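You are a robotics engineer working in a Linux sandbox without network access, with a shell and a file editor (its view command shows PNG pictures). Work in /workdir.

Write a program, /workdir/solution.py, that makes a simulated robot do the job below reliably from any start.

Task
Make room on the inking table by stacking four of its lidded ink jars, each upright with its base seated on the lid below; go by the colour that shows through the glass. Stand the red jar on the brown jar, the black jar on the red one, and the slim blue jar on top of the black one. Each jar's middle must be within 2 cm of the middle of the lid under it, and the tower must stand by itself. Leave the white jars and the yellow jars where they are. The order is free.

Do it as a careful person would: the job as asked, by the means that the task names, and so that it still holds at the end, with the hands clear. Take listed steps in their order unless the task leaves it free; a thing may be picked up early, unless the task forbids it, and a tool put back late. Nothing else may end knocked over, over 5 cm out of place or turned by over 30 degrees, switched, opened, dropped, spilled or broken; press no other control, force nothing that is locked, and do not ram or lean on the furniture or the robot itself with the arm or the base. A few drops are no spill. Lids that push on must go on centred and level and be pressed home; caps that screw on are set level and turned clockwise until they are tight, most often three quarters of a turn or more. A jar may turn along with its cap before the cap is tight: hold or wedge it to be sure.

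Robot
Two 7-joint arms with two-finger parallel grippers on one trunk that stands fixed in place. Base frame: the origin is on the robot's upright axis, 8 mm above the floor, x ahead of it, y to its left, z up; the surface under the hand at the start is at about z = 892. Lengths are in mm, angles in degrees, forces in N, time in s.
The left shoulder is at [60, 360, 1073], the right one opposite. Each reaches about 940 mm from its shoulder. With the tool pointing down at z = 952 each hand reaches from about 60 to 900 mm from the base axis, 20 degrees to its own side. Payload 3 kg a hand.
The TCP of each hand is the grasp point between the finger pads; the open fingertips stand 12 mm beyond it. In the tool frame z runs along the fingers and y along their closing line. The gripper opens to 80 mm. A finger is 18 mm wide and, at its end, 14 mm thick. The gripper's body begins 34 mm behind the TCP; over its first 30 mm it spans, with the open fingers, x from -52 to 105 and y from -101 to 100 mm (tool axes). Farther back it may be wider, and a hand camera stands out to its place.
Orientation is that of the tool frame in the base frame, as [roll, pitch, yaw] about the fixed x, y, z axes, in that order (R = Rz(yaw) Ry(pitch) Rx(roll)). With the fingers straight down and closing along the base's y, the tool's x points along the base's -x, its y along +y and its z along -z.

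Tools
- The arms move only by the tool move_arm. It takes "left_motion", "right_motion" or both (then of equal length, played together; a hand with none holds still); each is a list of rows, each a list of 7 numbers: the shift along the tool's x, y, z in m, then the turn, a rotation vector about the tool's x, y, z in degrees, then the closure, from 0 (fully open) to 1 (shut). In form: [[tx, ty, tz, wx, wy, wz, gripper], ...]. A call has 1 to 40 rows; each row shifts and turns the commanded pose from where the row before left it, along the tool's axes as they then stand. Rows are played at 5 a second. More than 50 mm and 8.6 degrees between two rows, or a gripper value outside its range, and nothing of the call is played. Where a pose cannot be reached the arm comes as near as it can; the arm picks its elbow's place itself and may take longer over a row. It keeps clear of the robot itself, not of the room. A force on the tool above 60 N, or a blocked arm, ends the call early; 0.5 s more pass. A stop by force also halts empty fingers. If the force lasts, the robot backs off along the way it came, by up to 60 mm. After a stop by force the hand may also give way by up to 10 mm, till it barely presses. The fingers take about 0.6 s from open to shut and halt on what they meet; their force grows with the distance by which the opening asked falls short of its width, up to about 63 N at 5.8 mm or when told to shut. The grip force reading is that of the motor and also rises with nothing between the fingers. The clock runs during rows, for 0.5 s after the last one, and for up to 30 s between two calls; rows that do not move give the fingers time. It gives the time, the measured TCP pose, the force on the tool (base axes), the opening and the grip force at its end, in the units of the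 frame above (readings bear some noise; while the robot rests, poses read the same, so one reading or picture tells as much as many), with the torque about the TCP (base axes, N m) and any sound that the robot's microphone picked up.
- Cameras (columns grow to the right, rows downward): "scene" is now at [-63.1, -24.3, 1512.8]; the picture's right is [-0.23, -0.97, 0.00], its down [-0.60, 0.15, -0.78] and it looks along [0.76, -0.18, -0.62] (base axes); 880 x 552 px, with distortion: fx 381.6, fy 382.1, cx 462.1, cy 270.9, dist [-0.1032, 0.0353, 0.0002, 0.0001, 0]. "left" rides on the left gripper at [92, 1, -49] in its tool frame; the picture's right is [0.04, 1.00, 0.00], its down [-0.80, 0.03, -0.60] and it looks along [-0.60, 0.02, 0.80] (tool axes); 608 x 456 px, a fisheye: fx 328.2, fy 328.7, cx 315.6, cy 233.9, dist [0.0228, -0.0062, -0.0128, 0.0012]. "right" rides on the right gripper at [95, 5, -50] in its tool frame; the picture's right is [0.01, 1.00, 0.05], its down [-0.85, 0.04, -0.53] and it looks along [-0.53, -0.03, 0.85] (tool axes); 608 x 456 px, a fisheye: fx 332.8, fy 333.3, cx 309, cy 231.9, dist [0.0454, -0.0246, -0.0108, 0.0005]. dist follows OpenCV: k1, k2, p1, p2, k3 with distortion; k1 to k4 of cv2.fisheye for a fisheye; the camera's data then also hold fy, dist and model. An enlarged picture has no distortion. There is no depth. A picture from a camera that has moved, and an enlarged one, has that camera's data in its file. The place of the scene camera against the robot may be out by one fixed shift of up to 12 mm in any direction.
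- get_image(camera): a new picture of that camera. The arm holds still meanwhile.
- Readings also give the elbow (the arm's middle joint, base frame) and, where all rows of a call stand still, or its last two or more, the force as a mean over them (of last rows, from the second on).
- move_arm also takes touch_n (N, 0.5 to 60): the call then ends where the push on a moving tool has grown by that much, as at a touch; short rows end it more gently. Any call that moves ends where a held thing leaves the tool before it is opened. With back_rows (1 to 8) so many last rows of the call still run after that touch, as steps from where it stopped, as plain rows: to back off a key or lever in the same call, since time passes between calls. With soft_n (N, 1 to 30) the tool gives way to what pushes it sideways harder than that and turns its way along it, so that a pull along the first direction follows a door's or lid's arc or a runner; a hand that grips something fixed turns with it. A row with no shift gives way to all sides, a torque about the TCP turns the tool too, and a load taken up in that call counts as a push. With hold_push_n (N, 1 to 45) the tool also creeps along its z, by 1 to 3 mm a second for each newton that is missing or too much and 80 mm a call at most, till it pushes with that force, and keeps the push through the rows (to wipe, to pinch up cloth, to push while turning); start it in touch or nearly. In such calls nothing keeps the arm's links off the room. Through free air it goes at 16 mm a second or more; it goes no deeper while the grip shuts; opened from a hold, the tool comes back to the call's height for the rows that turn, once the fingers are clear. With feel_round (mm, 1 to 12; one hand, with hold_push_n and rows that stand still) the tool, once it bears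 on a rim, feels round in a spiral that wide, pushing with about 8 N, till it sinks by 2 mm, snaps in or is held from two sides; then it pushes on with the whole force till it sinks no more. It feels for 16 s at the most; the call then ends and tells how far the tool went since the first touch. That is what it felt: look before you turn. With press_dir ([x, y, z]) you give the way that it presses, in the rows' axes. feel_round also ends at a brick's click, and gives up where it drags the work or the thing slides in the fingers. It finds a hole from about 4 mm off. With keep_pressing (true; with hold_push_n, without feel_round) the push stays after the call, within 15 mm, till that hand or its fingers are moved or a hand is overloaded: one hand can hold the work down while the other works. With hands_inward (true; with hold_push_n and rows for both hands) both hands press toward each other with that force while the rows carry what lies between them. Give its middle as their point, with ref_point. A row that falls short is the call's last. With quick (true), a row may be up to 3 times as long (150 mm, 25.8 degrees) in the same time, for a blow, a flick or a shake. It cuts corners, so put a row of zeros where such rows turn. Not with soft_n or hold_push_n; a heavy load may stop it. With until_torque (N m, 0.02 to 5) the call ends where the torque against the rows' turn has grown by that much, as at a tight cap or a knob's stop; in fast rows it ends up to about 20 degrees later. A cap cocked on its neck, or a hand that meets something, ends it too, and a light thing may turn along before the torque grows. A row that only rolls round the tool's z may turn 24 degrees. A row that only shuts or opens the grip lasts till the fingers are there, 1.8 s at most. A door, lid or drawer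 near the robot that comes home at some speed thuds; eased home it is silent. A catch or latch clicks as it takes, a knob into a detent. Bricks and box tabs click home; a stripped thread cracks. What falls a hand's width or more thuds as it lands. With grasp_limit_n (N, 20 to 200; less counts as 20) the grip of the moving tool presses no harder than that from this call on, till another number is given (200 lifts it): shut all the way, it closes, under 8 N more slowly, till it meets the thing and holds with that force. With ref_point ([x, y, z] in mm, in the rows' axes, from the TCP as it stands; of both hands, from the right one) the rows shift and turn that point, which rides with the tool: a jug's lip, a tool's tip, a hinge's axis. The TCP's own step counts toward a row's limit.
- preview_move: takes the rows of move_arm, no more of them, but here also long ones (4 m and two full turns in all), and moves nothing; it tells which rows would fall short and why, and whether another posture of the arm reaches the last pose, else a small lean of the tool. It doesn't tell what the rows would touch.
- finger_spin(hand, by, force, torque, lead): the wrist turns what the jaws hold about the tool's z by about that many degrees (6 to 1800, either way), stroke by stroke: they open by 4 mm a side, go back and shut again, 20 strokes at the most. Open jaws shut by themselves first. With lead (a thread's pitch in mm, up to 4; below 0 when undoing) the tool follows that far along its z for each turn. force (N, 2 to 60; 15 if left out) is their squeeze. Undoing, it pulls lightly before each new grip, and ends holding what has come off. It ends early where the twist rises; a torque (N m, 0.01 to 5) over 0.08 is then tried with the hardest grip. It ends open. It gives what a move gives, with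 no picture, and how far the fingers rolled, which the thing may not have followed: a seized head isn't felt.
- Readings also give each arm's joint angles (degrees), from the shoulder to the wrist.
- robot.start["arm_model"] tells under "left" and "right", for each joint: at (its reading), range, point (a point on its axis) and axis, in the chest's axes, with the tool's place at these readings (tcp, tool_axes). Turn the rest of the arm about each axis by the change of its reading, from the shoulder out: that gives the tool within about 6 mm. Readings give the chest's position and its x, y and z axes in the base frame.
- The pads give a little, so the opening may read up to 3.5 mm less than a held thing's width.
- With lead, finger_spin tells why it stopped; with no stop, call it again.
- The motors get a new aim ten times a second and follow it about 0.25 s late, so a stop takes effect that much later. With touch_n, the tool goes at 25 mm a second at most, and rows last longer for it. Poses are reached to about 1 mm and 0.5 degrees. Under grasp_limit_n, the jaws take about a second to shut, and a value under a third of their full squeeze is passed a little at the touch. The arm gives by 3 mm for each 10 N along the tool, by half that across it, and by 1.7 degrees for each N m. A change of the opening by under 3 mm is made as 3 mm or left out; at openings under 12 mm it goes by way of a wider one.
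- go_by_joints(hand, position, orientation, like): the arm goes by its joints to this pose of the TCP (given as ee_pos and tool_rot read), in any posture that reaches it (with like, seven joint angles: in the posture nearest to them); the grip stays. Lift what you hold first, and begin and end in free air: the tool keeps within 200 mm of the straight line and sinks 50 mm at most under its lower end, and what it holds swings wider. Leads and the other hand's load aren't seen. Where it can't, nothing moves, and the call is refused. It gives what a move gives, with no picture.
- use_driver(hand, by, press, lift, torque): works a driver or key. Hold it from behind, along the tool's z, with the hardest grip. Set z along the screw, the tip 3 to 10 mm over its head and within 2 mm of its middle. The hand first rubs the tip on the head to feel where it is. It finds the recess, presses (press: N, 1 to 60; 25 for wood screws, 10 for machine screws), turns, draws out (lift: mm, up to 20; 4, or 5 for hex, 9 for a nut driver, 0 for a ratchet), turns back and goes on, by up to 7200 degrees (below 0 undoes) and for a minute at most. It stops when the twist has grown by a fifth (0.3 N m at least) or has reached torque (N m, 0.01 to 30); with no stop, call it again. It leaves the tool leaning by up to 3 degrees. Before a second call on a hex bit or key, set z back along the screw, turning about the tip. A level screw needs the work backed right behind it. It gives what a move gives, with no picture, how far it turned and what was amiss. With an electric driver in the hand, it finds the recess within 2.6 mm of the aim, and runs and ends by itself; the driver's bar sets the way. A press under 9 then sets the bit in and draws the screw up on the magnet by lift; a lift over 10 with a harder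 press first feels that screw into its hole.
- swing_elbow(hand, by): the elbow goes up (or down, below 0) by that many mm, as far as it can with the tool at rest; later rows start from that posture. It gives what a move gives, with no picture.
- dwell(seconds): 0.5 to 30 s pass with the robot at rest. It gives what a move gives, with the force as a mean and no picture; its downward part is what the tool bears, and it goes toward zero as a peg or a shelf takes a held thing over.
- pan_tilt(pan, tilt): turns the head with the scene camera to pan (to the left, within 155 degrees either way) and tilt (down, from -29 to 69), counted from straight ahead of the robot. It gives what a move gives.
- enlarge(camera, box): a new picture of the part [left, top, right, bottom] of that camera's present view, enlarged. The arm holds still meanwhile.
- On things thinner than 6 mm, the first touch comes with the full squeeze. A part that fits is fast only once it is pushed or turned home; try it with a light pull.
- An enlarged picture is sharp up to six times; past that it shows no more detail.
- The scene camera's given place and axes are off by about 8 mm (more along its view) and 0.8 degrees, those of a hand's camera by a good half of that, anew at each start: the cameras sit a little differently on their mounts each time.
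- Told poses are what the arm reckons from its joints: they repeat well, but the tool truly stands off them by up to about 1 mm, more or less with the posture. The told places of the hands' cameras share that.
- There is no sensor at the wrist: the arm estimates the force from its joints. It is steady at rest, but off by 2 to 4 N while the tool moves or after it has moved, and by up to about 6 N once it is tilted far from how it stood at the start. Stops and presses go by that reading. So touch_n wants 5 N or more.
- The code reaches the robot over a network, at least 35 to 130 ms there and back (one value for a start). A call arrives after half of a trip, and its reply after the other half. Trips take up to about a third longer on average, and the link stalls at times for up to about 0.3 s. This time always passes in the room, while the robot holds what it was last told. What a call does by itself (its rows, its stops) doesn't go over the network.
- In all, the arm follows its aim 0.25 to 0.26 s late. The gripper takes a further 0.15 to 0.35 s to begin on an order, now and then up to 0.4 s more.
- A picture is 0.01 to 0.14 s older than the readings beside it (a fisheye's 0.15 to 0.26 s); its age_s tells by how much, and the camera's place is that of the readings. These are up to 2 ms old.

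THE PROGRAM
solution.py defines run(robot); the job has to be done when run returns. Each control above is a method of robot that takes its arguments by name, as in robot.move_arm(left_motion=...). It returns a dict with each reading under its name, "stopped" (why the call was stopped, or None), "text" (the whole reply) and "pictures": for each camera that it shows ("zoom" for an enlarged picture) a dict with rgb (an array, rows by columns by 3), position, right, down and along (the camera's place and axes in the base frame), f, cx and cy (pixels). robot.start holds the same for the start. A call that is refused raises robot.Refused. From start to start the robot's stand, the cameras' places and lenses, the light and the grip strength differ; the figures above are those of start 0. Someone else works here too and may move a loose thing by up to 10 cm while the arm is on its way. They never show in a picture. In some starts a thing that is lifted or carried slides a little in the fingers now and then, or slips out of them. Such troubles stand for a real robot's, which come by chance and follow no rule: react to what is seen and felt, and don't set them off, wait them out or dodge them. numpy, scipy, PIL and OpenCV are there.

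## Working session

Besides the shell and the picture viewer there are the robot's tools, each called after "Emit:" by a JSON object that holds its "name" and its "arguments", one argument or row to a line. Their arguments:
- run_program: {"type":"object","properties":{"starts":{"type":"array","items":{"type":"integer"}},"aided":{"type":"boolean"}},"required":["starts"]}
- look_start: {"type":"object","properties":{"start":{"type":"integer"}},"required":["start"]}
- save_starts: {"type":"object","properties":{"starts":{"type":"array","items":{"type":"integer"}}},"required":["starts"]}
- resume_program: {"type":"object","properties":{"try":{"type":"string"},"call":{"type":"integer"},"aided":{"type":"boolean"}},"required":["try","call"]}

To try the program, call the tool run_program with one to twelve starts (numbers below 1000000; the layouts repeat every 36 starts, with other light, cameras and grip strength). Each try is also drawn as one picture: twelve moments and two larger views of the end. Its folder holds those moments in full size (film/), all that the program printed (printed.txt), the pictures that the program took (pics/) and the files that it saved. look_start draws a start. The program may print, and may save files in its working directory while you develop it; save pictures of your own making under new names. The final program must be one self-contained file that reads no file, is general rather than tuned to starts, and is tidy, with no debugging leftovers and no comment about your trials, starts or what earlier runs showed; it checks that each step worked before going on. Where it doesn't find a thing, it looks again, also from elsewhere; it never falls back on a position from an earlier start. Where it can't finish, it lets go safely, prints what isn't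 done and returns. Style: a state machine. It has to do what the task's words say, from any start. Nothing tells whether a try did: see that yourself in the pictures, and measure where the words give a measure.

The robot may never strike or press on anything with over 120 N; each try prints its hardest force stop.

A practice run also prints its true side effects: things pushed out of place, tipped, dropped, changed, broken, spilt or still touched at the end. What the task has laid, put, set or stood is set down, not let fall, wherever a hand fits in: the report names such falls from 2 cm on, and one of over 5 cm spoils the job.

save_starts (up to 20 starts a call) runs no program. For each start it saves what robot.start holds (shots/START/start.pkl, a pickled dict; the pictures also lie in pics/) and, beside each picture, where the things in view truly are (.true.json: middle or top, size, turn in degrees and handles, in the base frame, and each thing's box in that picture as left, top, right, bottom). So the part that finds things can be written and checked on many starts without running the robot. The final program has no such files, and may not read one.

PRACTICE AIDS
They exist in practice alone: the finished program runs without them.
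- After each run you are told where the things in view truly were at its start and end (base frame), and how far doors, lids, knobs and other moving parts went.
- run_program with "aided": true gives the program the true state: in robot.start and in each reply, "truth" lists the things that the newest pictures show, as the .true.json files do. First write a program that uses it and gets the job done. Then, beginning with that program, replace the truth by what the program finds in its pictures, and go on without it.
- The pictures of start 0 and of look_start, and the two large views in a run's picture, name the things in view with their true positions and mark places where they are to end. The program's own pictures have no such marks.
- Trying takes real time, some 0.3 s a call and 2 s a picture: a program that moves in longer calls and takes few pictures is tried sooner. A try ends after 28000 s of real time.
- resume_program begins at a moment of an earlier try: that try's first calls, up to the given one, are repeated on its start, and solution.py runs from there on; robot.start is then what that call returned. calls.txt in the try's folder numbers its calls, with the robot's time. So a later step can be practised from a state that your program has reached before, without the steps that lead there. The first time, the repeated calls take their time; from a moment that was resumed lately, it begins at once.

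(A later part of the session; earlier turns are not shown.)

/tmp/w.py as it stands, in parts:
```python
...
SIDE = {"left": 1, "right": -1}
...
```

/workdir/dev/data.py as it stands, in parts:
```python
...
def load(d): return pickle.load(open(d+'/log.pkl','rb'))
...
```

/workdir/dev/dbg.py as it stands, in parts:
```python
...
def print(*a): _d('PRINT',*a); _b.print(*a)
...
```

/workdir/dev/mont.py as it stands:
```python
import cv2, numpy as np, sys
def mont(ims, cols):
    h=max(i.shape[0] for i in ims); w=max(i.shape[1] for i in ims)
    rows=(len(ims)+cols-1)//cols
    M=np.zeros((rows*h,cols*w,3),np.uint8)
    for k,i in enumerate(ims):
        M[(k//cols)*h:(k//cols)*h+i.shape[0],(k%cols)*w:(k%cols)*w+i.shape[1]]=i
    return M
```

```bash
cd /workdir/dev; cat p2.py; cat p4.py
```

```text
# ---------------------------------------------------------------- the robot's shape

OPENING = 80.0
PALM = 34.3  # how far the palm lies behind the TCP
UPPER_ARM, FOREARM, WRIST_REACH = 327.0, 393.0, 697.0
HAND_BOXES = [
    ((-10, 40, -34), (10, 60, 12)),  # finger
    ((-10, -60, -34), (10, -40, 12)),  # finger
    ((-22, -101, -105), (22, 101, -34)),  # palm
    ((-52, -45, -95), (-22, 45, -42)),  # box on the palm's back
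    ((22, -12, -105), (80, 12, -58)),  # camera bracket
    ((75, -22, -80), (122, 22, -34)),  # camera
]
HAND_PARTS = [lattice(*(np.linspace(a, b, 2 + (b - a) // 20) for a, b in zip(*box))).reshape(-1, 3)
              for box in HAND_BOXES]
TOUR = [(480, 190, 1340, -5, 5), (590, 190, 1270, -55, -12), (720, 250, 1255, -100, 0)]
PARK = (400, 400, 1320, -42, 18)


def for_hand(hand, left_pose):
    return np.array(left_pose, float) * [1, SIDE[hand], 1, SIDE[hand], 1]


def shifted(pose, shift):
    return pose + np.append(shift, [0, 0])


def shoulder(hand):
    return np.array([60.0, 360.0 * SIDE[hand], 1073.0])


def tool_axes(poses):
    """The tool's axes at poses, as columns."""
    turns = Rotation.from_euler("ZY", poses.reshape(-1, 5)[:, 3:] * [1, -1], degrees=True)
    return (turns.as_matrix() * [-1, 1, -1]).reshape(*poses.shape[:-1], 3, 3)


def easy_yaw(hand, heading):
    """The yaw in the middle of the last joint's range, for an arm that points along heading."""
    return bearing(heading) - 45 * SIDE[hand]


def arm_joints(hand, poses):
    """The places of the last joint, the wrist and the elbow, with the elbow up."""
    along = tool_axes(poses)[..., 2]
    knuckle = poses[..., :3] - 207 * along
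    elbow = shoulder(hand) + 200 * UP
    for _ in range(3):
        wrist = knuckle - 88 * across(knuckle - elbow, along)
        line = wrist - shoulder(hand)
        length = np.linalg.norm(line, axis=-1, keepdims=True)
        out = np.clip((length ** 2 + UPPER_ARM ** 2 - FOREARM ** 2) / (2 * length), 0, UPPER_ARM)
        lift = np.sqrt(UPPER_ARM ** 2 - out ** 2)
        elbow = shoulder(hand) + out * unit(line) + lift * across(UP, unit(line))
    return knuckle, wrist, elbow


def in_reach(hand, poses):
    knuckle, wrist, _ = arm_joints(hand, poses)
    stretch = np.linalg.norm(wrist - shoulder(hand), axis=-1)
    return (stretch < WRIST_REACH) & (abs(poses[..., 3] - easy_yaw(hand, knuckle - wrist)) < 142)


def arm_parts(hand, poses, load=None):
    """The parts of the hand, its load and the arm at poses, each as points and a radius round them."""
    axes = tool_axes(poses)
    for part in HAND_PARTS + ([] if load is None else [load.hull()]):
        yield poses[:, None, :3] + part @ axes.transpose(0, 2, 1), 0
    knuckle, wrist, elbow = arm_joints(hand, poses)
    inward = -80 * SIDE[hand] * unit(np.cross(knuckle - wrist, axes[..., 2]))
    links = [(poses[:, :3] - 135 * axes[..., 2], knuckle, 58), (knuckle, wrist, 52), (wrist, elbow, 62),
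             (wrist + inward, (wrist + inward + elbow) / 2, 55)]
    for first, last, radius in links:
        yield np.linspace(first, last, 10, axis=1), radius


def between(corners, step, turn=7.5):
    """Poses along straight lines through corners, without the first; each corner comes twice."""
    poses = []
    for a, b in zip(corners, corners[1:]):
        count = int(np.ceil(max(np.linalg.norm((b - a)[:3]) / step, np.linalg.norm((b - a)[3:]) / turn)))
        poses += [*np.linspace(a, b, count + 1)[1:], b]
    return np.array(poses)


def hide_hand(view, tcp, axes, opening):
    """Mask the pixels of a hand camera that show its own fingers or palm."""
    eye = (view.position - tcp) @ axes
    rays = view.all_rays()[2::4, 2::4] @ view.axes.T @ axes + 1e-9
    boxes = np.array(HAND_BOXES[:3], float)
    boxes[:2, :, 1] += np.array([[-1], [1]]) * (OPENING - opening) / 2
    hidden = np.zeros(rays.shape[:2], bool)
    for low, high in boxes:
        cuts = np.stack([(low - 3 - eye) / rays, (high + 3 - eye) / rays])
        hidden |= cuts.max(axis=0).min(axis=-1) > np.maximum(cuts.min(axis=0).max(axis=-1), 0)
    view.open = cv2.resize(np.uint8(hidden), view.size[::-1], interpolation=cv2.INTER_NEAREST) == 0


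# ---------------------------------------------------------------- the table and what stands on it

LEVELS = np.arange(0, 480, CELL)


def votes(views, masks, points):
    """In how many views each point falls on that view's mask, and in how many it shows at all."""
    counts = sum(sample(np.dstack([mask & view.open, view.open]), view.project(points))
                 for view, mask in zip(views, masks))
    return counts[..., 0], counts[..., 1]


def table_cells(views, table):
    """The cells that lie behind the table's straight front edge."""
    bare, seen = votes(views, [view.bare for view in views], area_grid(CELL, [table])[:, :, 0])
    bare = ndimage.binary_opening(bare > 0.6 * seen, iterations=2)
    columns = np.flatnonzero(bare.any(axis=0))
    if len(columns) < bare.shape[1] / 2:
        raise Setback("too little of the table shows")
    slope, offset = siegelslopes(bare.argmax(axis=0)[columns], columns)
    i, j = np.indices(bare.shape)
    return i > offset + slope * j + 1.5


def darkness_map(views, table):
    """For each cell within reach, the share of views that show something dark on it."""
    grid = area_grid(CELL, table + np.array([15.0, 30.0, 45.0]))
    dark, seen = votes(views, [view.dark for view in views], grid)
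    nearest = np.min([np.linalg.norm(grid[:, :, 0] - shoulder(hand), axis=-1) for hand in SIDE], axis=0)
    return cv2.GaussianBlur((dark / np.maximum(seen, 3)).mean(axis=2), (0, 0), 1.2) * (nearest < 980)


def relief(views, table, jars):
    """How high things other than jars stand on each cell: as high as they hide the table in most views."""
    masks = [np.logical_or.reduce([cv2.morphologyEx(np.uint8(view.bare), cv2.MORPH_CLOSE, disc(3)) > 0,
                                   *(jar.mask(view) for jar in jars)]) for view in views]
    clear, seen = votes(views, masks, area_grid(CELL, table + 12 + LEVELS[LEVELS < 330]))
    evidence = np.cumsum((seen - clear) / (seen + 1) - 0.62, axis=2)
    return np.where(evidence.max(axis=2) > 0, LEVELS[evidence.argmax(axis=2)], 0)


def bottle_relief(views, table, inked):
    """How high clear bottles stand: up to the dark cap over the cells that show their ink."""
    levels = LEVELS[LEVELS < 330]
    dark, seen = votes(views, [view.dark for view in views], area_grid(CELL, table + levels))
    caps = np.where(dark > 0.7 * np.maximum(seen, 4), levels, 0).max(axis=2)
    return ndimage.grey_dilation(caps * (inked & (caps > 120)), footprint=disc(3))


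class Scene:
    """What one survey shows: the table, the jars, and the room between the other things."""

    def __init__(self, views, table, earlier, bumps=()):
        self.table = table
        self.top = table_cells(views, table)
        darkness = darkness_map(views, table) * self.top
        self.jars = standing_jars(views, table, dark_places(darkness, 0.6), earlier.jars if earlier else {})
        if earlier and len(self.jars) < len(ORDER):
            self.jars |= fallen_jars(views, table, darkness, earlier, self.jars)

        cells = area_grid(CELL, [table + 30])[:, :, 0]
        off_jars = np.full(self.top.shape, np.inf)
        for jar in self.jars.values():
            off_jars = np.minimum(off_jars, jar.distance(cells))
        self.background = np.maximum(darkness * (off_jars > 30), earlier.background if earlier else 0)
        heights = relief(views, table, self.jars.values()) * (self.top & (off_jars > 20))
        heights = ndimage.grey_opening(heights, 2)
        inked = (darkness > 0.55) & (off_jars > 30) & (ndimage.maximum_filter(heights, 7) < 120)
        self.heights = np.maximum(heights, bottle_relief(views, table, inked))
        solid = LEVELS < self.heights[..., None]
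        for bump in bumps:
            near = np.linalg.norm(cells[..., :2] - bump[:2], axis=-1, keepdims=True) < 40
            solid |= near & (table + LEVELS < bump[2] + PALM)
        outside, inside = (ndimage.distance_transform_edt(part) for part in (~solid, solid))
        self.room = CELL * (outside - inside)

    def clearance(self, points, moving):
        """Room round points; the table and the jars count as farther off, being well measured."""
        cells = (points - np.append(AREA[0], self.table)) / CELL
        room = ndimage.map_coordinates(self.room, np.moveaxis(cells, -1, 0), order=1, mode="nearest")
        jars = [1.5 * jar.distance(points) for colour, jar in self.jars.items() if colour != moving]
        return np.min([room, 3 * (points[..., 2] - self.table), *jars], axis=0)

    def risk(self, hand, poses, moving=None, load=None):
        """For each pose: near 0 in free air, and 1 or more in touch with something or out of reach."""
        flat = poses.reshape(-1, 5)
        risk = 1000.0 * ~in_reach(hand, flat)
        for points, radius in arm_parts(hand, flat, load):
            risk += np.exp((radius - self.clearance(points, moving).min(axis=1)) / 10)
        return risk.reshape(poses.shape[:-1])

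    def free_spots(self, moving):
        """A few roomy places on the table that both arms reach well, the best first."""
        spots = area_grid(CELL, [self.table])[:, :, 0]
        inland = CELL * ndimage.distance_transform_edt(self.top)
        room = np.minimum(self.clearance(spots + 50 * UP, moving), 1.5 * inland)
        stretch = np.max([np.linalg.norm(spots - shoulder(hand), axis=-1) for hand in SIDE], axis=0)
        free = (ndimage.maximum_filter(self.heights, size=11) <= CELL) & (room > 75)
        return spread_out(spots[free], (room.clip(None, 140) - 0.3 * stretch)[free], 90)[:4]


# ---------------------------------------------------------------- planning

RISE = 58.0  # of the straight way down to a jar or a seat, and up from it
GAP = 40.0  # under a carried jar, while its seat is looked at
TIPPING = -72.0  # change of lean after which a fallen jar settles on its next face


def drawn_in(hand, pose):
    """The pose, moved toward the shoulder as far as it takes to reach it."""
    inward = across(shoulder(hand) - pose[:3], UP)
    poses = np.array([shifted(pose, way * inward) for way in range(0, 400, 10)])
    return poses[in_reach(hand, poses).argmax()]


def route(scene, hand, start, goal, moving=None, load=None):
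    """The corners of the best way between two poses, its cost and its greatest risk."""
    ways = []
    for level in np.arange(min(start[2], goal[2], PARK[2]), PARK[2] + 40, 40):
        tops = [drawn_in(hand, shifted(end, max(level - end[2], 0) * UP)) for end in (start, goal)]
        risks = scene.risk(hand, between([start, *tops, goal], 25), moving, load)
        ways.append(([*tops, goal], risks.sum() + 0.002 * len(risks), risks.max()))
    return min(ways, key=lambda way: way[1])


@dataclass
class Transfer:
    """How one jar gets from its place to a seat."""
    colour: str
    onto: str  # colour of the jar that is its seat, or None for the table
    seat: np.ndarray
    hand: str
    pick: np.ndarray  # pose at which the palm meets the jar
    place: np.ndarray  # pose at which the jar meets the seat

    @property
    def hover(self):
        return shifted(self.pick, RISE * UP)

    @property
    def lookout(self):
        """A pose near the seat from which the hand's camera sees the whole lid past the carried jar."""
        back = max(34 - self.place[4], 0) if self.onto else 0
        return shifted(self.place, GAP * UP - back * across(tool_axes(self.place)[:, 0], UP))


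def grasps(jar):
    """Poses with the pads on the jar and the palm just meeting it; those of one row hold it alike."""
    if jar.lying:
        wall = jar.top - (WALL_DEPTH + 12) * jar.axis
        holds = [(wall, turn, lean) for turn in (-15, 0, 15, 165, 180, 195) for lean in span(24, 8)]
        holds += [(jar.middle, turn, lean) for turn in (-90, 90) for lean in span(40, 8)]
        return np.array([[[*point, bearing(-jar.axis) + turn + whole, lean] for whole in span(360, 360)]
                         for point, turn, lean in holds])
    leans, yaws = np.meshgrid(span(45, 5), span(270, 15), indexing="ij")
    end, rim = (jar.top, jar.lid) if jar.upright else (jar.base, jar.radius)
    depths = (PALM - rim * abs(np.sin(np.radians(leans)))) / np.cos(np.radians(leans))
    return np.dstack([end - depths[..., None] * UP, yaws, leans])


def placings(load, seat, lean):
    """Poses, by yaw, at which a carried jar meets a seat."""
    poses = [np.array([0, 0, 0, yaw, lean]) for yaw in span(270, 15)]
    return np.array([shifted(pose, seat - load.in_room(pose).foot) for pose in poses])


def end_costs(scene, hand, poses, moving):
    """The cost of going straight down to each pose and up again."""
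    risks = sum(scene.risk(hand, shifted(poses, rise * UP), moving) for rise in (0, RISE / 2, RISE))
    return risks + 0.0004 * abs(poses[..., 3] - for_hand(hand, PARK)[3])


def retake_costs(scene, colour, seat):
    """For a jar that is laid on a seat: some headings, and the cost of taking it to stand it up."""
    poses = np.array([[[*(seat + 30 * UP), heading + whole, 15] for whole in span(360, 360)]
                      for heading in span(180, 15)])
    costs = np.min([end_costs(scene, hand, poses, colour) for hand in SIDE], axis=(0, 2))
    return poses[:, 1, 3], costs.clip(0, 5)


def drafts(scene, colour, onto, tipping):
    """For each hold, seat and hand: the least cost of a transfer's two ends, and that transfer."""
    jar = scene.jars[colour]
    seats = [scene.jars[onto].top] if onto else scene.free_spots(colour)
    retakes = [retake_costs(scene, colour, seat) for seat in seats if jar.lying and not tipping]
    for picks in grasps(jar):
        load, lean = jar.in_tool(picks[0]), picks[0, 4]
        if tipping and load.in_room(picks[0] + [0, 0, 0, 0, tipping]).axis[2] < jar.axis[2] + 0.5:
            continue
        hold_cost = 0.008 * (abs(lean) + abs(jar.skew(picks[0]))) + np.exp((load.width - OPENING) / 10)
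        pick_costs = {hand: hold_cost + end_costs(scene, hand, picks, colour) for hand in SIDE}
        for rank, seat in enumerate(seats):
            places = placings(load, seat, lean + tipping)
            turns = abs(picks[:, None, 3] - places[:, 3])
            seat_costs = 0.1 * rank
            if retakes:
                seat_costs += np.interp(bearing(-tool_axes(places) @ load.axis), *retakes[rank])
            for hand in SIDE:
                place_costs = end_costs(scene, hand, places, colour) + seat_costs
                costs = pick_costs[hand][:, None] + place_costs + 0.0006 * turns
                i, j = np.unravel_index(costs.argmin(), costs.shape)
                yield costs[i, j], Transfer(colour, onto, seat, hand, picks[i], places[j])


def plan_transfer(scene, colour, onto=None, tipping=0.0):
    """The safest way to put a jar on another, or else on a free spot, and its greatest risk."""
    plans = [(np.inf, None, np.inf)]
    for cost, transfer in sorted(drafts(scene, colour, onto, tipping), key=lambda draft: draft[0])[:8]:
        hand, load = transfer.hand, scene.jars[colour].in_tool(transfer.pick)
        _, going, going_risk = route(scene, hand, for_hand(hand, PARK), transfer.hover)
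        _, carrying, carrying_risk = route(scene, hand, transfer.hover, transfer.lookout, colour, load)
        end_risks = scene.risk(hand, np.array([transfer.pick, transfer.place]), colour)
        plans.append((cost + 0.3 * (going + carrying), transfer, max(going_risk, carrying_risk, *end_risks)))
    return min(plans, key=lambda plan: plan[0])[1:]
```

```bash
cd /workdir/dev; cat dbg.py; cat build.sh; tail -40 ../runs/017_start55/calls.txt | cut -c1-260; ls ../runs/017_start55
```

```text
# ======== development only
import pickle as _pk, time as _time, builtins as _b
_LOG=[]
def _d(*a):
    with open('dbg.txt','a') as f: _b.print(*a,file=f)
def print(*a): _d('PRINT',*a); _b.print(*a)
np.set_printoptions(precision=1,suppress=True,linewidth=250)
_call=Controls.call
def _c(self,control,**k):
    r=_call(self,control,**k)
    if control in('get_image','enlarge'):
        _LOG.append(dict(tag=_ST[0],cam=k['camera'],pic=list(r['pictures'].values())[0],truth=r.get('truth'),state={a:b for a,b in self.readings.items() if a not in('pictures','truth','text','arm_model')}))
        if _ST[0]!='survey': _d('   pic',len(_LOG)-1,k['camera'],[(t['centre'],t.get('tilt')) for t in r.get('truth',[]) if t['name']=='ink jar'][:4] if _ST[0]!='survey' else '')
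    if control=='move_arm':
        for h in SIDE:
            if h+'_motion' in k and (_ST[0]!='survey' or r['stopped']): _d('   ',r['t'],h,len(k[h+'_motion']),self.pose(h),'F',r[h+'_wrist_force'],'w',r[h+'_width'],r[h+'_finger_force'],'elb',np.array(r[h+'_elbow'])-arm_joints(h,self.pose(h))[2],(r['stopped'] or '')[:70],{a:b for a,b in r.items() if 'sound' in a or 'heard' in a} or '')
    return r
Controls.call=_c
_ST=['']
def _wrap(o,n,state=False,show=True):
    f=getattr(o,n) if not isinstance(o,dict) else o[n]
    def g(*a,**k):
        if state: _ST[0]=n; _d('STATE',n,a[0].controls.readings['t'])
        r=f(*a,**k)
        if not state and show: _d('  ',n,'->',r)
        return r
    o.update({n:g}) if isinstance(o,dict) else setattr(o,n,g)
for _s in State:
    if hasattr(Stacker,_s.name.lower()): _wrap(Stacker,_s.name.lower(),True)
for _n in('confirm','lower'): _wrap(Stacker,_n)
Jar.__repr__=lambda j:f"{j.top} {'' if j.axis[2]==1 else j.axis*10} r{j.lid} h{j.height:.1f}"
for _n in('calibrate','standing_jars','fallen_jars','plan_transfer'): _wrap(globals(),_n)
_fit=fit
def fit(views,jar,*a,**k):
    r=_fit(views,jar,*a,**k)
    if len(views)==1: _d('   fit',round(r[1],2),r[0].top-jar.top)
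    return r
_so=shift_of
def shift_of(f,v,j,sh):
    r=_so(f,v,j,sh); _d('   slide',r,'like %.2f %.2f'%tuple(face(v,j,[r,(0,0,0)])@f[0])); return r
_run=run
def run(robot):
    try: _run(robot)
    finally: _pk.dump(_LOG,open('log.pkl','wb'))
cd /workdir/dev; cat p[0-9].py "$@" > ../solution.py; python -m py_compile ../solution.py; rm -rf ../__pycache__; wc -l ../solution.py
142 260.8 s move_arm
143 261.8 s move_arm
144 264.2 s move_arm
145 264.3 s get_image
146 264.4 s get_image
147 267.1 s move_arm
148 267.1 s get_image
149 267.3 s get_image
150 269.8 s move_arm
151 269.8 s get_image
152 270.0 s get_image
153 273.0 s move_arm
154 273.1 s get_image
155 273.3 s get_image
156 274.7 s swing_elbow
157 276.1 s swing_elbow
158 277.3 s pan_tilt
159 277.4 s enlarge
160 299.0 s move_arm
161 299.1 s get_image
162 306.0 s move_arm
163 307.9 s move_arm
164 308.0 s get_image
165 309.7 s move_arm
166 309.8 s get_image
167 316.1 s move_arm
168 317.5 s move_arm
169 318.7 s move_arm
170 321.8 s move_arm
171 328.7 s move_arm
172 330.1 s move_arm
173 331.5 s move_arm
174 333.1 s move_arm
175 334.9 s move_arm
176 336.6 s move_arm
177 337.7 s move_arm
178 338.5 s move_arm
179 339.4 s move_arm
180 340.2 s move_arm
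181 341.0 s move_arm
calls.txt
dbg.txt
film
film.png
log.pkl
pics
printed.txt
solution.py
```

```bash
cd /workdir/dev; cat common.py; cat ed.py; cat > t30.py <<'E'
import pickle,glob,sys,numpy as np
exec(''.join(open(f'p{i}.py').read() for i in range(1,6)))
np.set_printoptions(precision=1,suppress=True,linewidth=200)
s=pickle.load(open(sorted(glob.glob('../shots/*/start.pkl'))[0],'rb'))
for h in SIDE:
    print(h,[j['range'] for j in s['arm_model'][h]['joints']] if 'joints' in s['arm_model'][h] else s['arm_model'][h])
E
python t30.py
```

```text
import os; os.environ['OMP_NUM_THREADS']='1'; os.environ['OPENBLAS_NUM_THREADS']='1'
import sys,time,glob; sys.path.insert(0,'/workdir/dev')
src=''.join(open(f).read() for f in sorted(glob.glob('/workdir/dev/p[0-9].py')))
if not os.path.exists('/workdir/dev/whole.py') or open('/workdir/dev/whole.py').read()!=src: open('/workdir/dev/whole.py','w').write(src)
from whole import *; import whole, data
from mont import mont
np.set_printoptions(precision=1,suppress=True,linewidth=200)
def view(e,E=None):
    v=View(e['cam'],e['pic']); h=e['cam']
    if E: v.correct(E[h])
    if h!='scene':
        s=e['state']; hide_hand(v,np.array(s[h+'_ee_pos']),Rotation.from_euler('xyz',s[h+'_tool_rot'],degrees=True).as_matrix(),s[h+'_width'])
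    return v
def prep(S):
    V=[view(e) for e in S]; [mark_table(v,900) for v in V]
    z,E,fr=calibrate(V,[ink_spots(v,900) for v in V])
    return V,z,E,fr
def sub(f,*pairs):
    s=open(f).read()
    for a,b in zip(pairs[::2],pairs[1::2]):
        if isinstance(a,tuple):
            i=s.index(a[0]); j=s.index(a[1],i) if a[1] else len(s); s=s[:i]+b+s[j:]
        else:
            assert s.count(a)==1,(f,s.count(a),a); s=s.replace(a,b)
    open(f,'w').write(s)
left {'at': [19.61, -7.72, 5.01, 114.61, 0.68, 73.08, 24.36], 'range': [[-164.0, 164.0], [-99.0, 99.0], [-164.0, 164.0], [6.0, 174.0], [-164.0, 164.0], [-33.0, 179.0], [-209.0, 119.0]], 'point': [[60.0, 360.0, 0.0], [60.0, 360.0, 0.0], [20.0, 374.2, 313.1], [94.3, 340.1, 324.2], [450.4, 177.7, 291.4], [450.4, 177.7, 291.4], [530.6, 141.4, 184.4]], 'axis': [[0.0, 0.0, -1.0], [0.3357, 0.942, 0.0], [0.1265, -0.0451, -0.9909], [0.4159, 0.9094, 0.0117], [-0.8715, 0.3948, 0.291], [0.4128, 0.9108, 0.0004], [-0.0002, -0.0004, 1.0]], 'slides': [False, False, False, False, False, False, False], 'tcp': [530.6, 141.5, 84.4], 'tool_axes': [[-1.0, 0.0003, -0.0002], [0.0003, 1.0, 0.0004], [0.0002, 0.0004, -1.0]]}
right {'at': [5.04, -21.26, 4.39, 123.68, 1.63, 77.58, 8.82], 'range': [[-164.0, 164.0], [-99.0, 99.0], [-164.0, 164.0], [6.0, 174.0], [-164.0, 164.0], [-33.0, 179.0], [-209.0, 119.0]], 'point': [[60.0, -360.0, 0.0], [60.0, -360.0, 0.0], [-54.2, -370.1, 294.5], [21.6, -357.0, 324.3], [409.4, -294.8, 322.0], [409.4, -294.8, 322.0], [496.3, -281.3, 214.9]], 'axis': [[0.0, 0.0, 1.0], [-0.0878, 0.9961, 0.0], [-0.3613, -0.0319, 0.9319], [-0.1587, 0.9869, -0.0278], [0.965, 0.1491, -0.2158], [-0.1527, 0.9883, 0.0], [-0.0007, -0.0001, -1.0]], 'slides': [False, False, False, False, False, False, False], 'tcp': [496.3, -281.3, 114.9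], 'tool_axes': [[-1.0, 0.0006, 0.0007], [0.0006, 1.0, -0.0001], [-0.0007, -0.0001, -1.0]]}
```

```bash
cd /workdir/dev; cat p1.py; cat p3.py
```

```text
"""Stack four ink jars: red on brown, black on red, blue on black.

Lengths are in mm and angles in degrees, in the robot's base frame. A pose of a hand is
(x, y, z, yaw, lean). At yaw 0 and lean 0 the fingers point down and the camera is on the
robot's side of them; lean tips the hand about the fingers' closing line, camera down.
"""
from dataclasses import dataclass, replace
from enum import Enum, auto

import cv2
import numpy as np
from scipy import ndimage
from scipy.optimize import linear_sum_assignment
from scipy.spatial import cKDTree
from scipy.spatial.transform import Rotation
from scipy.stats import siegelslopes

ORDER = ("brown", "red", "black", "blue")
SIDE = {"left": 1, "right": -1}
UP = np.array([0.0, 0.0, 1.0])
AREA = np.array([[380.0, -680.0], [1140.0, 680.0]])  # part of the room that is mapped
CELL = 8.0  # of the maps
TABLE_GUESS = 900.0  # only seeds the measurement of the table's height


class Setback(Exception):
    """A step didn't work."""


def unit(v):
    return v / np.maximum(np.linalg.norm(v, axis=-1, keepdims=True), 1e-9)


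def square_to(v, axis):
    """The part of v that is square to a unit axis."""
    return v - (v * axis).sum(axis=-1, keepdims=True) * axis


def across(v, axis):
    return unit(square_to(v, axis))


def apart(a, b):
    """Horizontal distance of two points."""
    return float(np.hypot(a[0] - b[0], a[1] - b[1]))


def bearing(v):
    return np.degrees(np.arctan2(v[..., 1], v[..., 0]))


def lattice(*axes):
    return np.stack(np.meshgrid(*axes, indexing="ij"), axis=-1).astype(np.float32)


def span(half, step):
    return step * np.arange(-round(half / step), round(half / step) + 1)


def area_grid(step, heights):
    return lattice(*(np.arange(low, high, step) for low, high in AREA.T), heights)


def map_value(cells, point):
    return ndimage.map_coordinates(cells, ((point[:2] - AREA[0]) / CELL)[:, None], order=0)[0]


# ---------------------------------------------------------------- pictures

def edge_field(tone):
    """Each pixel's edge as a vector at twice its normal's angle, of length 0 to 1."""
    gx, gy = (cv2.Sobel(tone, cv2.CV_32F, *order, scale=1 / 8) for order in ((1, 0), (0, 1)))
    xx, yy, xy = ((a * b).mean(axis=2) for a, b in ((gx, gx), (gy, gy), (gx, gy)))
    strength = np.sqrt(xx + yy)
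    gain = strength / (strength + 0.04) / (xx + yy + 0.015 ** 2)
    return np.dstack([(xx - yy) * gain, 2 * xy * gain])


class View:
    """A picture with the model of the camera that took it."""

    def __init__(self, camera, picture):
        self.camera = camera
        self.told_position = np.array(picture["position"], float)
        self.told_axes = np.array([picture[k] for k in ("right", "down", "along")], float).T
        self.position, self.axes = self.told_position, self.told_axes
        self.focal = np.array([picture["f"], picture.get("fy", picture["f"])], np.float32)
        self.centre = np.array([picture["cx"], picture["cy"]], np.float32)
        self.fisheye = picture.get("model") == "fisheye"
        self.dist = [float(k) for k in picture.get("dist", [])]
        rgb = cv2.GaussianBlur(np.asarray(picture["rgb"], np.float32), (0, 0), 0.8)
        self.tone = np.log(rgb + 10)
        self.edges = edge_field(self.tone)
        self.size = rgb.shape[:2]
        self.open = np.ones(self.size, bool)  # pixels that the robot doesn't hide
        self.bare = self.dark = None  # set by mark_table

    def correct(self, error):
        """Apply a mounting error: a shift and a turn in the camera's own axes."""
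        self.position = self.told_position + self.told_axes @ error[:3]
        self.axes = self.told_axes @ Rotation.from_rotvec(error[3:], degrees=True).as_matrix()

    def bend(self, angle):
        k1, k2, k3, k4 = self.dist
        a2 = angle * angle
        return angle * (1 + a2 * (k1 + a2 * (k2 + a2 * (k3 + a2 * k4))))

    def project(self, points):
        """Pixels of points; what the lens can't see lands far outside the picture."""
        local = (points.reshape(-1, 3) - self.position).astype(np.float32) @ np.float32(self.axes)
        off = np.hypot(local[:, 0], local[:, 1]) + 1e-6
        angle = np.arctan2(off, local[:, 2])
        radius = self.bend(angle) if self.fisheye else np.tan(angle)
        pixels = local[:, :2] * (radius / off)[:, None] * self.focal + self.centre
        pixels[angle > 1.0] = -1000
        return pixels.reshape(*points.shape[:-1], 2)

    def rays(self, pixels):
        """Directions of pixels, in the camera's axes."""
        flat = (pixels - self.centre) / self.focal
        radius = np.linalg.norm(flat, axis=-1, keepdims=True)
        steps = np.linspace(0, 1.2, 200)
        angle = np.interp(radius, self.bend(steps), steps) if self.fisheye else np.arctan(radius)
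        return np.concatenate([unit(flat) * np.sin(angle), np.cos(angle)], axis=-1)

    def all_rays(self):
        return self.rays(lattice(*map(np.arange, self.size))[..., ::-1])

    def ground(self, rays, z):
        """The x and y at which rays meet the level z."""
        rays = rays @ self.axes.T
        reach = (z - self.position[2]) / np.minimum(rays[..., 2:], -1e-3)
        return self.position[:2] + rays[..., :2] * reach


def sample(image, pixels):
    """Values of an image at pixels, and zero outside it."""
    flat = np.float32(pixels).reshape(-1, 2)
    block = np.pad(flat, ((0, -len(flat) % 1024), (0, 0))).reshape(-1, 1024, 2)
    values = cv2.remap(np.asarray(image, np.float32), block, None, cv2.INTER_LINEAR)
    return values.reshape(-1, *image.shape[2:])[:len(flat)].reshape(pixels.shape[:-1] + image.shape[2:])


def disc(radius):
    return cv2.getStructuringElement(cv2.MORPH_ELLIPSE, (2 * radius + 1,) * 2)


def hue(tone):
    """Red and blue against green, as logarithms."""
    return tone[..., ::2] - tone[..., 1:2]


def in_area(xy):
    return ((xy > AREA[0]) & (xy < AREA[1])).all(axis=-1)


def mark_table(view, table):
    """Mark the pixels that show the table's own colour, and those that are much darker."""
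    mapped = in_area(view.ground(view.all_rays(), table)) & view.open
    colours = view.tone[mapped][::50]
    weight = np.array([3, 3, 1])
    keys = np.column_stack([hue(colours), colours[:, 1]]) * weight
    commonest = cKDTree(keys).query_ball_point(keys, 0.15, return_length=True).argmax()
    paint = colours[commonest]
    small = (view.size[1] // 8, view.size[0] // 8)
    for tint, darker, lighter in ((0.08, 0.3, 0.25), (0.06, 0.18, 0.18), (0.05, 0.14, 0.14)):
        off = view.tone - paint
        bare = (np.linalg.norm(hue(off), axis=-1) < tint) & view.open
        bare &= (off[..., 1] > -darker) & (off[..., 1] < lighter)
        sums = np.dstack([view.tone, np.ones(view.size, np.float32)]) * bare[..., None]
        sums = cv2.resize(sums, small, interpolation=cv2.INTER_AREA)
        sums = cv2.GaussianBlur(sums, (0, 0), 5) + 0.01 * sums.mean(axis=(0, 1))
        paint = cv2.resize(sums[..., :3] / sums[..., 3:], view.size[::-1])
    view.bare = bare
    view.dark = (view.tone[..., 1] < paint[..., 1] - 0.45) & view.open


def ink_spots(view, table):
    """Rays to the small, round ink spots on the table."""
    step = 1.5
    pixels = view.project(area_grid(step, [table])[:, :, 0])
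    green = sample(view.tone[..., 1], pixels)
    depth = cv2.GaussianBlur(green, (0, 0), 5) - cv2.GaussianBlur(green, (0, 0), 2.2)
    alone = cv2.blur(sample(view.bare, pixels), (25, 25)) > 0.6
    i, j = np.nonzero((depth == cv2.dilate(depth, disc(5))) & (depth > 0.04) & alone)
    di, dj = np.gradient(depth)
    curve = np.stack([d[i, j] for d in (*np.gradient(di), *np.gradient(dj))], -1).reshape(-1, 2, 2)
    steep, flat = np.linalg.eigvalsh(curve).T
    keep = flat < 0.5 * steep
    slope = np.stack([di[i, j], dj[i, j]], -1)[keep, :, None]
    cells = np.column_stack([i, j])[keep] - np.linalg.solve(curve[keep], slope)[..., 0]
    points = np.column_stack([AREA[0] + step * cells, np.full(len(cells), table)])
    return view.rays(view.project(points))


def calibrate(views, spots):
    """Correct the views till their ink spots agree.

    Gives the table's height, each camera's mounting error and the share of spots that agree.
    """
    cameras = sorted({view.camera for view in views})
    spread = np.concatenate([[30.0], np.full(3 * len(views), 0.1)] + [
        [10] * 3 + [0.8] * 3 if camera == "scene" else [4, 4, 6] + [0.5] * 3 for camera in cameras])
    owner = np.concatenate([np.full(len(rays), k) for k, rays in enumerate(spots)])

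    def unpack(x):
        rise, wobbles, errors = np.split(x * spread, [1, 1 + 3 * len(views)])
        return TABLE_GUESS + rise[0], wobbles.reshape(-1, 3), dict(zip(cameras, errors.reshape(-1, 6)))

    def places(x):
        table, wobbles, errors = unpack(x)
        for view, wobble in zip(views, wobbles):
            view.correct(errors[view.camera] + np.append(np.zeros(3), wobble))
        return np.vstack([view.ground(rays, table) for view, rays in zip(views, spots)])

    x = np.zeros(len(spread))
    eyes = np.array([[*view.position, view.focal[0]] for view in views])[owner]
    drop = eyes[:, 2] - TABLE_GUESS
    pixel = (((places(x) - eyes[:, :2]) ** 2).sum(axis=1) + drop ** 2) / drop / eyes[:, 3]
    for gate in (40, 28, 18, 12, 8, 5, 4, 4):
        xy = places(x)
        slopes = np.stack([places(x + nudge) - xy for nudge in 0.01 * np.eye(len(x))], axis=-1) / 0.01
        pairs = cKDTree(xy).query_pairs(gate, output_type="ndarray")
        a, b = pairs[owner[pairs[:, 0]] != owner[pairs[:, 1]]].T
        noise = np.hypot(pixel[a], pixel[b])[:, None] * gate / 16
        gaps, rates = (xy[a] - xy[b]) / noise, (slopes[a] - slopes[b]) / noise[..., None]
        step = np.zeros(len(x))
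        for _ in range(6):
            trust = 1 / (1 + ((gaps + rates @ step) ** 2).sum(axis=1, keepdims=True) / 4)
            rows = (rates * trust[..., None]).reshape(-1, len(x))
            step = -np.linalg.solve(rows.T @ rows + np.eye(len(x)), rows.T @ (gaps * trust).ravel() + x)
        x += step
    places(x)
    table, _, errors = unpack(x)
    return float(table), errors, len(np.union1d(a, b)) / max(len(owner), 1)


# ---------------------------------------------------------------- jars

LID_DEPTH = 15.0  # from the lid's top to its lower edge
WALL_DEPTH = 31.0  # from the lid's top to where the glass wall runs straight
GLASS = 3.5
INK_HUES = {"brown": (0.14, -0.07), "red": (0.40, 0.06), "black": (0.03, 0.01), "blue": (-0.12, 0.40)}
HUE_TOLERANCE = 0.25


@dataclass
class Jar:
    top: np.ndarray  # middle of the lid's top
    axis: np.ndarray  # from the base to the lid
    lid: float  # radius of the lid
    height: float

    @property
    def radius(self):
        return 1.18 * self.lid

    @property
    def base(self):
        return self.top - self.height * self.axis

    @property
    def middle(self):
        return self.top - self.height / 2 * self.axis

    @property
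    def foot(self):
        """The point under the middle that is level with the jar's lowest one."""
        return np.append(self.middle[:2], self.hull()[:, 2].min())

    @property
    def upright(self):
        return self.axis[2] > 0.5

    @property
    def lying(self):
        return abs(self.axis[2]) <= 0.5

    @property
    def width(self):
        """Its size along y; in a tool's frame, that is between the fingers."""
        return self.height if abs(self.axis[1]) > 0.7 else 2 * self.radius

    def moved(self, shift):
        return replace(self, top=self.top + shift)

    def skew(self, pose):
        """How far fingers that shut at pose turn a lying jar, till it is square to them."""
        return (pose[3] - bearing(self.axis) + 45) % 90 - 45 if self.lying else 0.0

    def in_tool(self, pose):
        """The jar in the frame of a tool that has shut on it at pose."""
        axes = tool_axes(pose - [0, 0, 0, self.skew(pose), 0])
        return replace(self, top=(self.top - pose[:3]) @ axes, axis=self.axis @ axes)

    def in_room(self, pose):
        """Where a jar in the frame of a tool is, with that tool at pose."""
        axes = tool_axes(pose)
        return replace(self, top=pose[:3] + axes @ self.top, axis=axes @ self.axis)

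    def distance(self, points):
        """How far points lie outside the jar."""
        along = (points - self.middle) @ self.axis
        out = np.linalg.norm(points - self.middle - along[..., None] * self.axis, axis=-1) - self.radius
        over = abs(along) - self.height / 2
        return np.hypot(out.clip(0), over.clip(0)) + np.maximum(out, over).clip(None, 0)

    def surface(self, eye, depths, radii, angles):
        """Points at depths under the lid, and at angles round the axis from the side facing eye."""
        side = unit(np.cross(self.axis, eye - self.top))
        front = np.cross(side, self.axis)
        depths, radii, angles = (a.reshape(-1, 1) for a in np.broadcast_arrays(depths, radii, angles))
        return self.top - depths * self.axis + radii * (np.cos(angles) * front + np.sin(angles) * side)

    def hull(self, grow=0):
        """Points all round the jar, grow mm outside it."""
        depths = np.array([[-grow], [WALL_DEPTH - 6], [self.height]])
        radii = np.array([[self.lid], [self.radius], [self.radius]]) + grow
        return self.surface(self.top + 1, depths, radii, np.linspace(0, 2 * np.pi, 24))

    def limb(self, eye, radius):
        """The angle round the axis at which a wall of this radius turns away from eye."""
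        away = np.linalg.norm(np.cross(self.axis, eye - self.top))
        return np.arccos(radius / max(away, radius))

    def outline(self, eye, body=True):
        """Short strokes along the edges that show from eye, as their two ends."""
        ink = self.radius - GLASS
        above = (eye - self.top) @ self.axis
        lid_limb, ink_limb = self.limb(eye, self.lid), self.limb(eye, ink)
        arcs = [(0.5, self.lid, np.pi * 0.97 if above > 0 else lid_limb, 36),
                (LID_DEPTH, self.lid, lid_limb, 10)]
        flanks = [(3, LID_DEPTH - 3, self.lid, lid_limb, 3)]
        if body:
            arcs.append((self.height - 5, ink + 1.5, ink_limb if above > -self.height else np.pi * 0.94, 16))
            flanks.append((WALL_DEPTH + 3, self.height - 8, ink, ink_limb, 4))
        ends = []
        for nudge in (0, 1):
            parts = [self.surface(eye, depth, radius, np.linspace(-half, half, n) + nudge / radius)
                     for depth, radius, half, n in arcs]
            parts += [self.surface(eye, np.linspace(first, last, n) + nudge, radius, [[-limb], [limb]])
                      for first, last, radius, limb, n in flanks]
            ends.append(np.vstack(parts))
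        return ends

    def mask(self, view):
        """The pixels that the jar covers, with a narrow border."""
        pixels = view.project(self.hull(3))
        pixels = np.int32(pixels[pixels[:, 0] > -1000])
        covered = np.zeros(view.size, np.uint8)
        if len(pixels):
            cv2.fillConvexPoly(covered, cv2.convexHull(pixels), 1)
        return covered > 0


def edge_scores(views, jar, shifts, body):
    """How well the pictures' edges match the jar's outline at each shift, from -1 to 1."""
    total, count = np.zeros(len(shifts)), 0
    for view in views:
        points, ahead = jar.outline(view.position, body)
        pixels = view.project(points)
        shows = sample(view.open, pixels) > 0.5
        if shows.any():
            dx, dy = unit(view.project(ahead) - pixels)[shows].T
            edges = sample(view.edges, view.project(points[shows] + shifts[:, None]))
            total += edges[..., 0] @ (dy * dy - dx * dx) - edges[..., 1] @ (2 * dx * dy)
            count += shows.sum()
    return total / max(count, 20 * len(views))


def fit(views, jar, reach, step, lids=None, body=True):
    """The best match within reach (along x, y and z) of the jar's place, and its score."""
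    shifts = lattice(*(span(half, step) for half in reach)).reshape(-1, 3)
    matches = []
    for lid in [jar.lid] if lids is None else lids:
        sized = replace(jar, lid=float(lid))
        scores = edge_scores(views, sized, shifts, body)
        matches.append((sized.moved(shifts[scores.argmax()]), float(scores.max())))
    return best(matches)


def best(matches):
    return max(matches, key=lambda match: match[1])


def face(view, jar, shifts=((0, 0, 0),)):
    """The edges of the lid, the ink and the label on the jar's near side, at each shift."""
    depths = np.arange(6, jar.height)[:, None]
    radii = np.interp(depths, [LID_DEPTH + 4, WALL_DEPTH], [jar.lid, jar.radius])
    points = jar.surface(view.position, depths, radii, span(0.8, 0.05)) + np.array(shifts)[:, None]
    return unit(sample(view.edges, view.project(points)).reshape(len(shifts), -1))


def shift_of(earlier_face, view, jar, shifts):
    """The shift of the jar at which it shows its earlier face; none if that isn't plain."""
    likeness = face(view, jar, shifts) @ earlier_face[0] - 0.004 * np.linalg.norm(shifts, axis=1)
    return shifts[likeness.argmax()] * (likeness.max() > 0.25)


def spread_out(points, merits, gap):
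    """Points in the order of their merits, without those that are within gap of a better one."""
    points, chosen = points[np.argsort(-merits)], []
    while len(points):
        chosen.append(points[0].astype(float))
        points = points[np.linalg.norm(points - points[0], axis=1) > gap]
    return chosen


def dark_places(darkness, least):
    """Places, about a jar's width apart, that cover the dark parts of a map."""
    dark = darkness > least
    return spread_out(area_grid(CELL, [0])[dark, 0, :2], darkness[dark], 48)


def topmost_lid(views, place, table):
    """The lid that shows best over a place, as a jar that reaches down to the table, and its score."""
    seeds = [Jar(np.append(place, table + height), UP, 24.0, height) for height in range(68, 300, 51)]
    jar, _ = best(fit(views, seed, (21, 21, 24), 3, (22.5, 25.5), body=False) for seed in seeds)
    jar, score = fit(views, jar, (2.4, 2.4, 3.2), 0.8, jar.lid + span(3, 0.5), body=False)
    return replace(jar, height=jar.top[2] - table), score


def fallen_jar(views, place, table, like):
    """The best match near a place for a jar of like's size, resting on any face, and its score."""
    def posed(middle, axis):
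        jar = replace(like, top=np.append(middle[:2], 0) + like.height / 2 * axis, axis=axis)
        return jar.moved((table - jar.foot[2]) * UP)

    def swung(axis, angles):
        return Rotation.from_rotvec(np.outer(angles, UP), degrees=True).apply(axis)

    axes = [UP, -UP, *swung([1, 0, 0], range(0, 360, 15))]
    jar, _ = best(fit(views, posed(place, axis), (36, 36, 0), 3) for axis in axes)
    return best(fit(views, posed(jar.middle, axis), (4, 4, 1), 1) for axis in swung(jar.axis, span(12, 3)))


def ink_mismatch(views, jar, colour):
    """How far the hue that shows through the glass is from a colour.

    An upright jar is judged at its shoulder, which the label leaves free. Any other is judged
    all over its wall, and more leniently.
    """
    deepest, widest, least = (WALL_DEPTH - 3, 0.9, 0.6) if jar.upright else (jar.height - 6, 1.3, 0.1)
    depths = np.arange(WALL_DEPTH - 8, deepest, 2)[:, None]
    hues, dark = [np.zeros((1, 2))], [np.zeros(1, bool)]
    for view in views:
        pixels = view.project(jar.surface(view.position, depths, jar.radius - 4, span(widest, 0.18)))
        pixels = pixels[sample(view.open, pixels) > 0.5]
        if len(pixels) and abs(unit(view.position - jar.top) @ jar.axis) < 0.94:
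            hues.append(hue(sample(view.tone, pixels)))
            dark.append(sample(view.dark, pixels) > 0.5)
    hues, dark = np.vstack(hues), np.concatenate(dark)
    if dark.mean() < least:
        return 1.0
    mismatch = float(np.linalg.norm(np.median(hues[dark], axis=0) - INK_HUES[colour]))
    return mismatch if jar.upright else 0.7 * mismatch


def tower_under(views, lid, table, known):
    """The jars under a high lid by colour, if they are the wanted ones in the wanted order."""
    heights = np.cumsum([known[colour].height for colour in ORDER])
    count = abs(heights - lid.height).argmin() + 1
    if count < 2 or abs(heights[count - 1] - lid.height) > 10:
        return {}
    levels = table + heights * lid.height / heights[count - 1]
    tower, jar = {}, lid
    for colour, level in reversed(list(zip(ORDER[:count], levels))):
        seed = replace(known[colour], top=np.append(jar.top[:2], level), axis=UP)
        jar, score = fit(views, seed, (25, 25, 0), 1)
        if score < 0.22 or ink_mismatch(views, jar, colour) > HUE_TOLERANCE:
            return {}
        tower[colour] = jar
    return tower


def assign(colours, matches):
    """Share out jars among colours; matches has a (jar, mismatch) for each place and colour."""
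    mismatch = np.reshape([match[1] for row in matches for match in row], (len(matches), len(colours)))
    pairs = zip(*linear_sum_assignment(mismatch.clip(0, HUE_TOLERANCE) ** 2))
    return {colours[k]: matches[i][k][0] for i, k in pairs if mismatch[i, k] < HUE_TOLERANCE}


def distinct(matches, least, taken=()):
    """The jars that score at least so much and don't overlap a better or a taken one."""
    jars = []
    for jar, score in sorted(matches, key=lambda match: -match[1]):
        if score >= least and all(apart(jar.middle, other.middle) > 40 for other in (*jars, *taken)):
            jars.append(jar)
    return jars


def standing_jars(views, table, places, known):
    """The upright jars by colour, as far as they show; known gives their sizes once they are measured."""
    lids = distinct([topmost_lid(views, place, table) for place in places], 0.4)
    tower = max((tower_under(views, lid, table, known) for lid in lids if known), key=len, default={})
    loose = [jar for jar in lids if jar.height < 95 and right_way_up(views, jar)]
    colours = ORDER[len(tower):]
    return tower | assign(colours, [[(jar, ink_mismatch(views, jar, c)) for c in colours] for jar in loose])


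def right_way_up(views, jar):
    flipped = replace(jar, top=jar.base, axis=-UP)
    return best(fit(views, way, (2, 2, 0), 1, jar.lid + span(2, 1)) for way in (jar, flipped))[0].upright


def fallen_jars(views, table, darkness, earlier, found):
    """The jars of an earlier scene that aren't found, if they show any way up where nothing else was."""
    missing = {colour: jar for colour, jar in earlier.jars.items() if colour not in found}
    places = [place for place in dark_places(darkness - earlier.background, 0.3)
              if all(apart(place, jar.top) > jar.radius + 10 for jar in found.values())]
    matches = [best(fallen_jar(views, place, table, like) for like in missing.values()) for place in places]
    matches = [match for match in matches if map_value(earlier.background, match[0].middle) < 0.5]
    rows = []
    for rough in distinct(matches, 0.25, found.values())[:len(missing)]:
        sized = {colour: fallen_jar(views, rough.middle, table, like)[0] for colour, like in missing.items()}
        rows.append([(jar, ink_mismatch(views, jar, colour)) for colour, jar in sized.items()])
    return assign(list(missing), rows)
```

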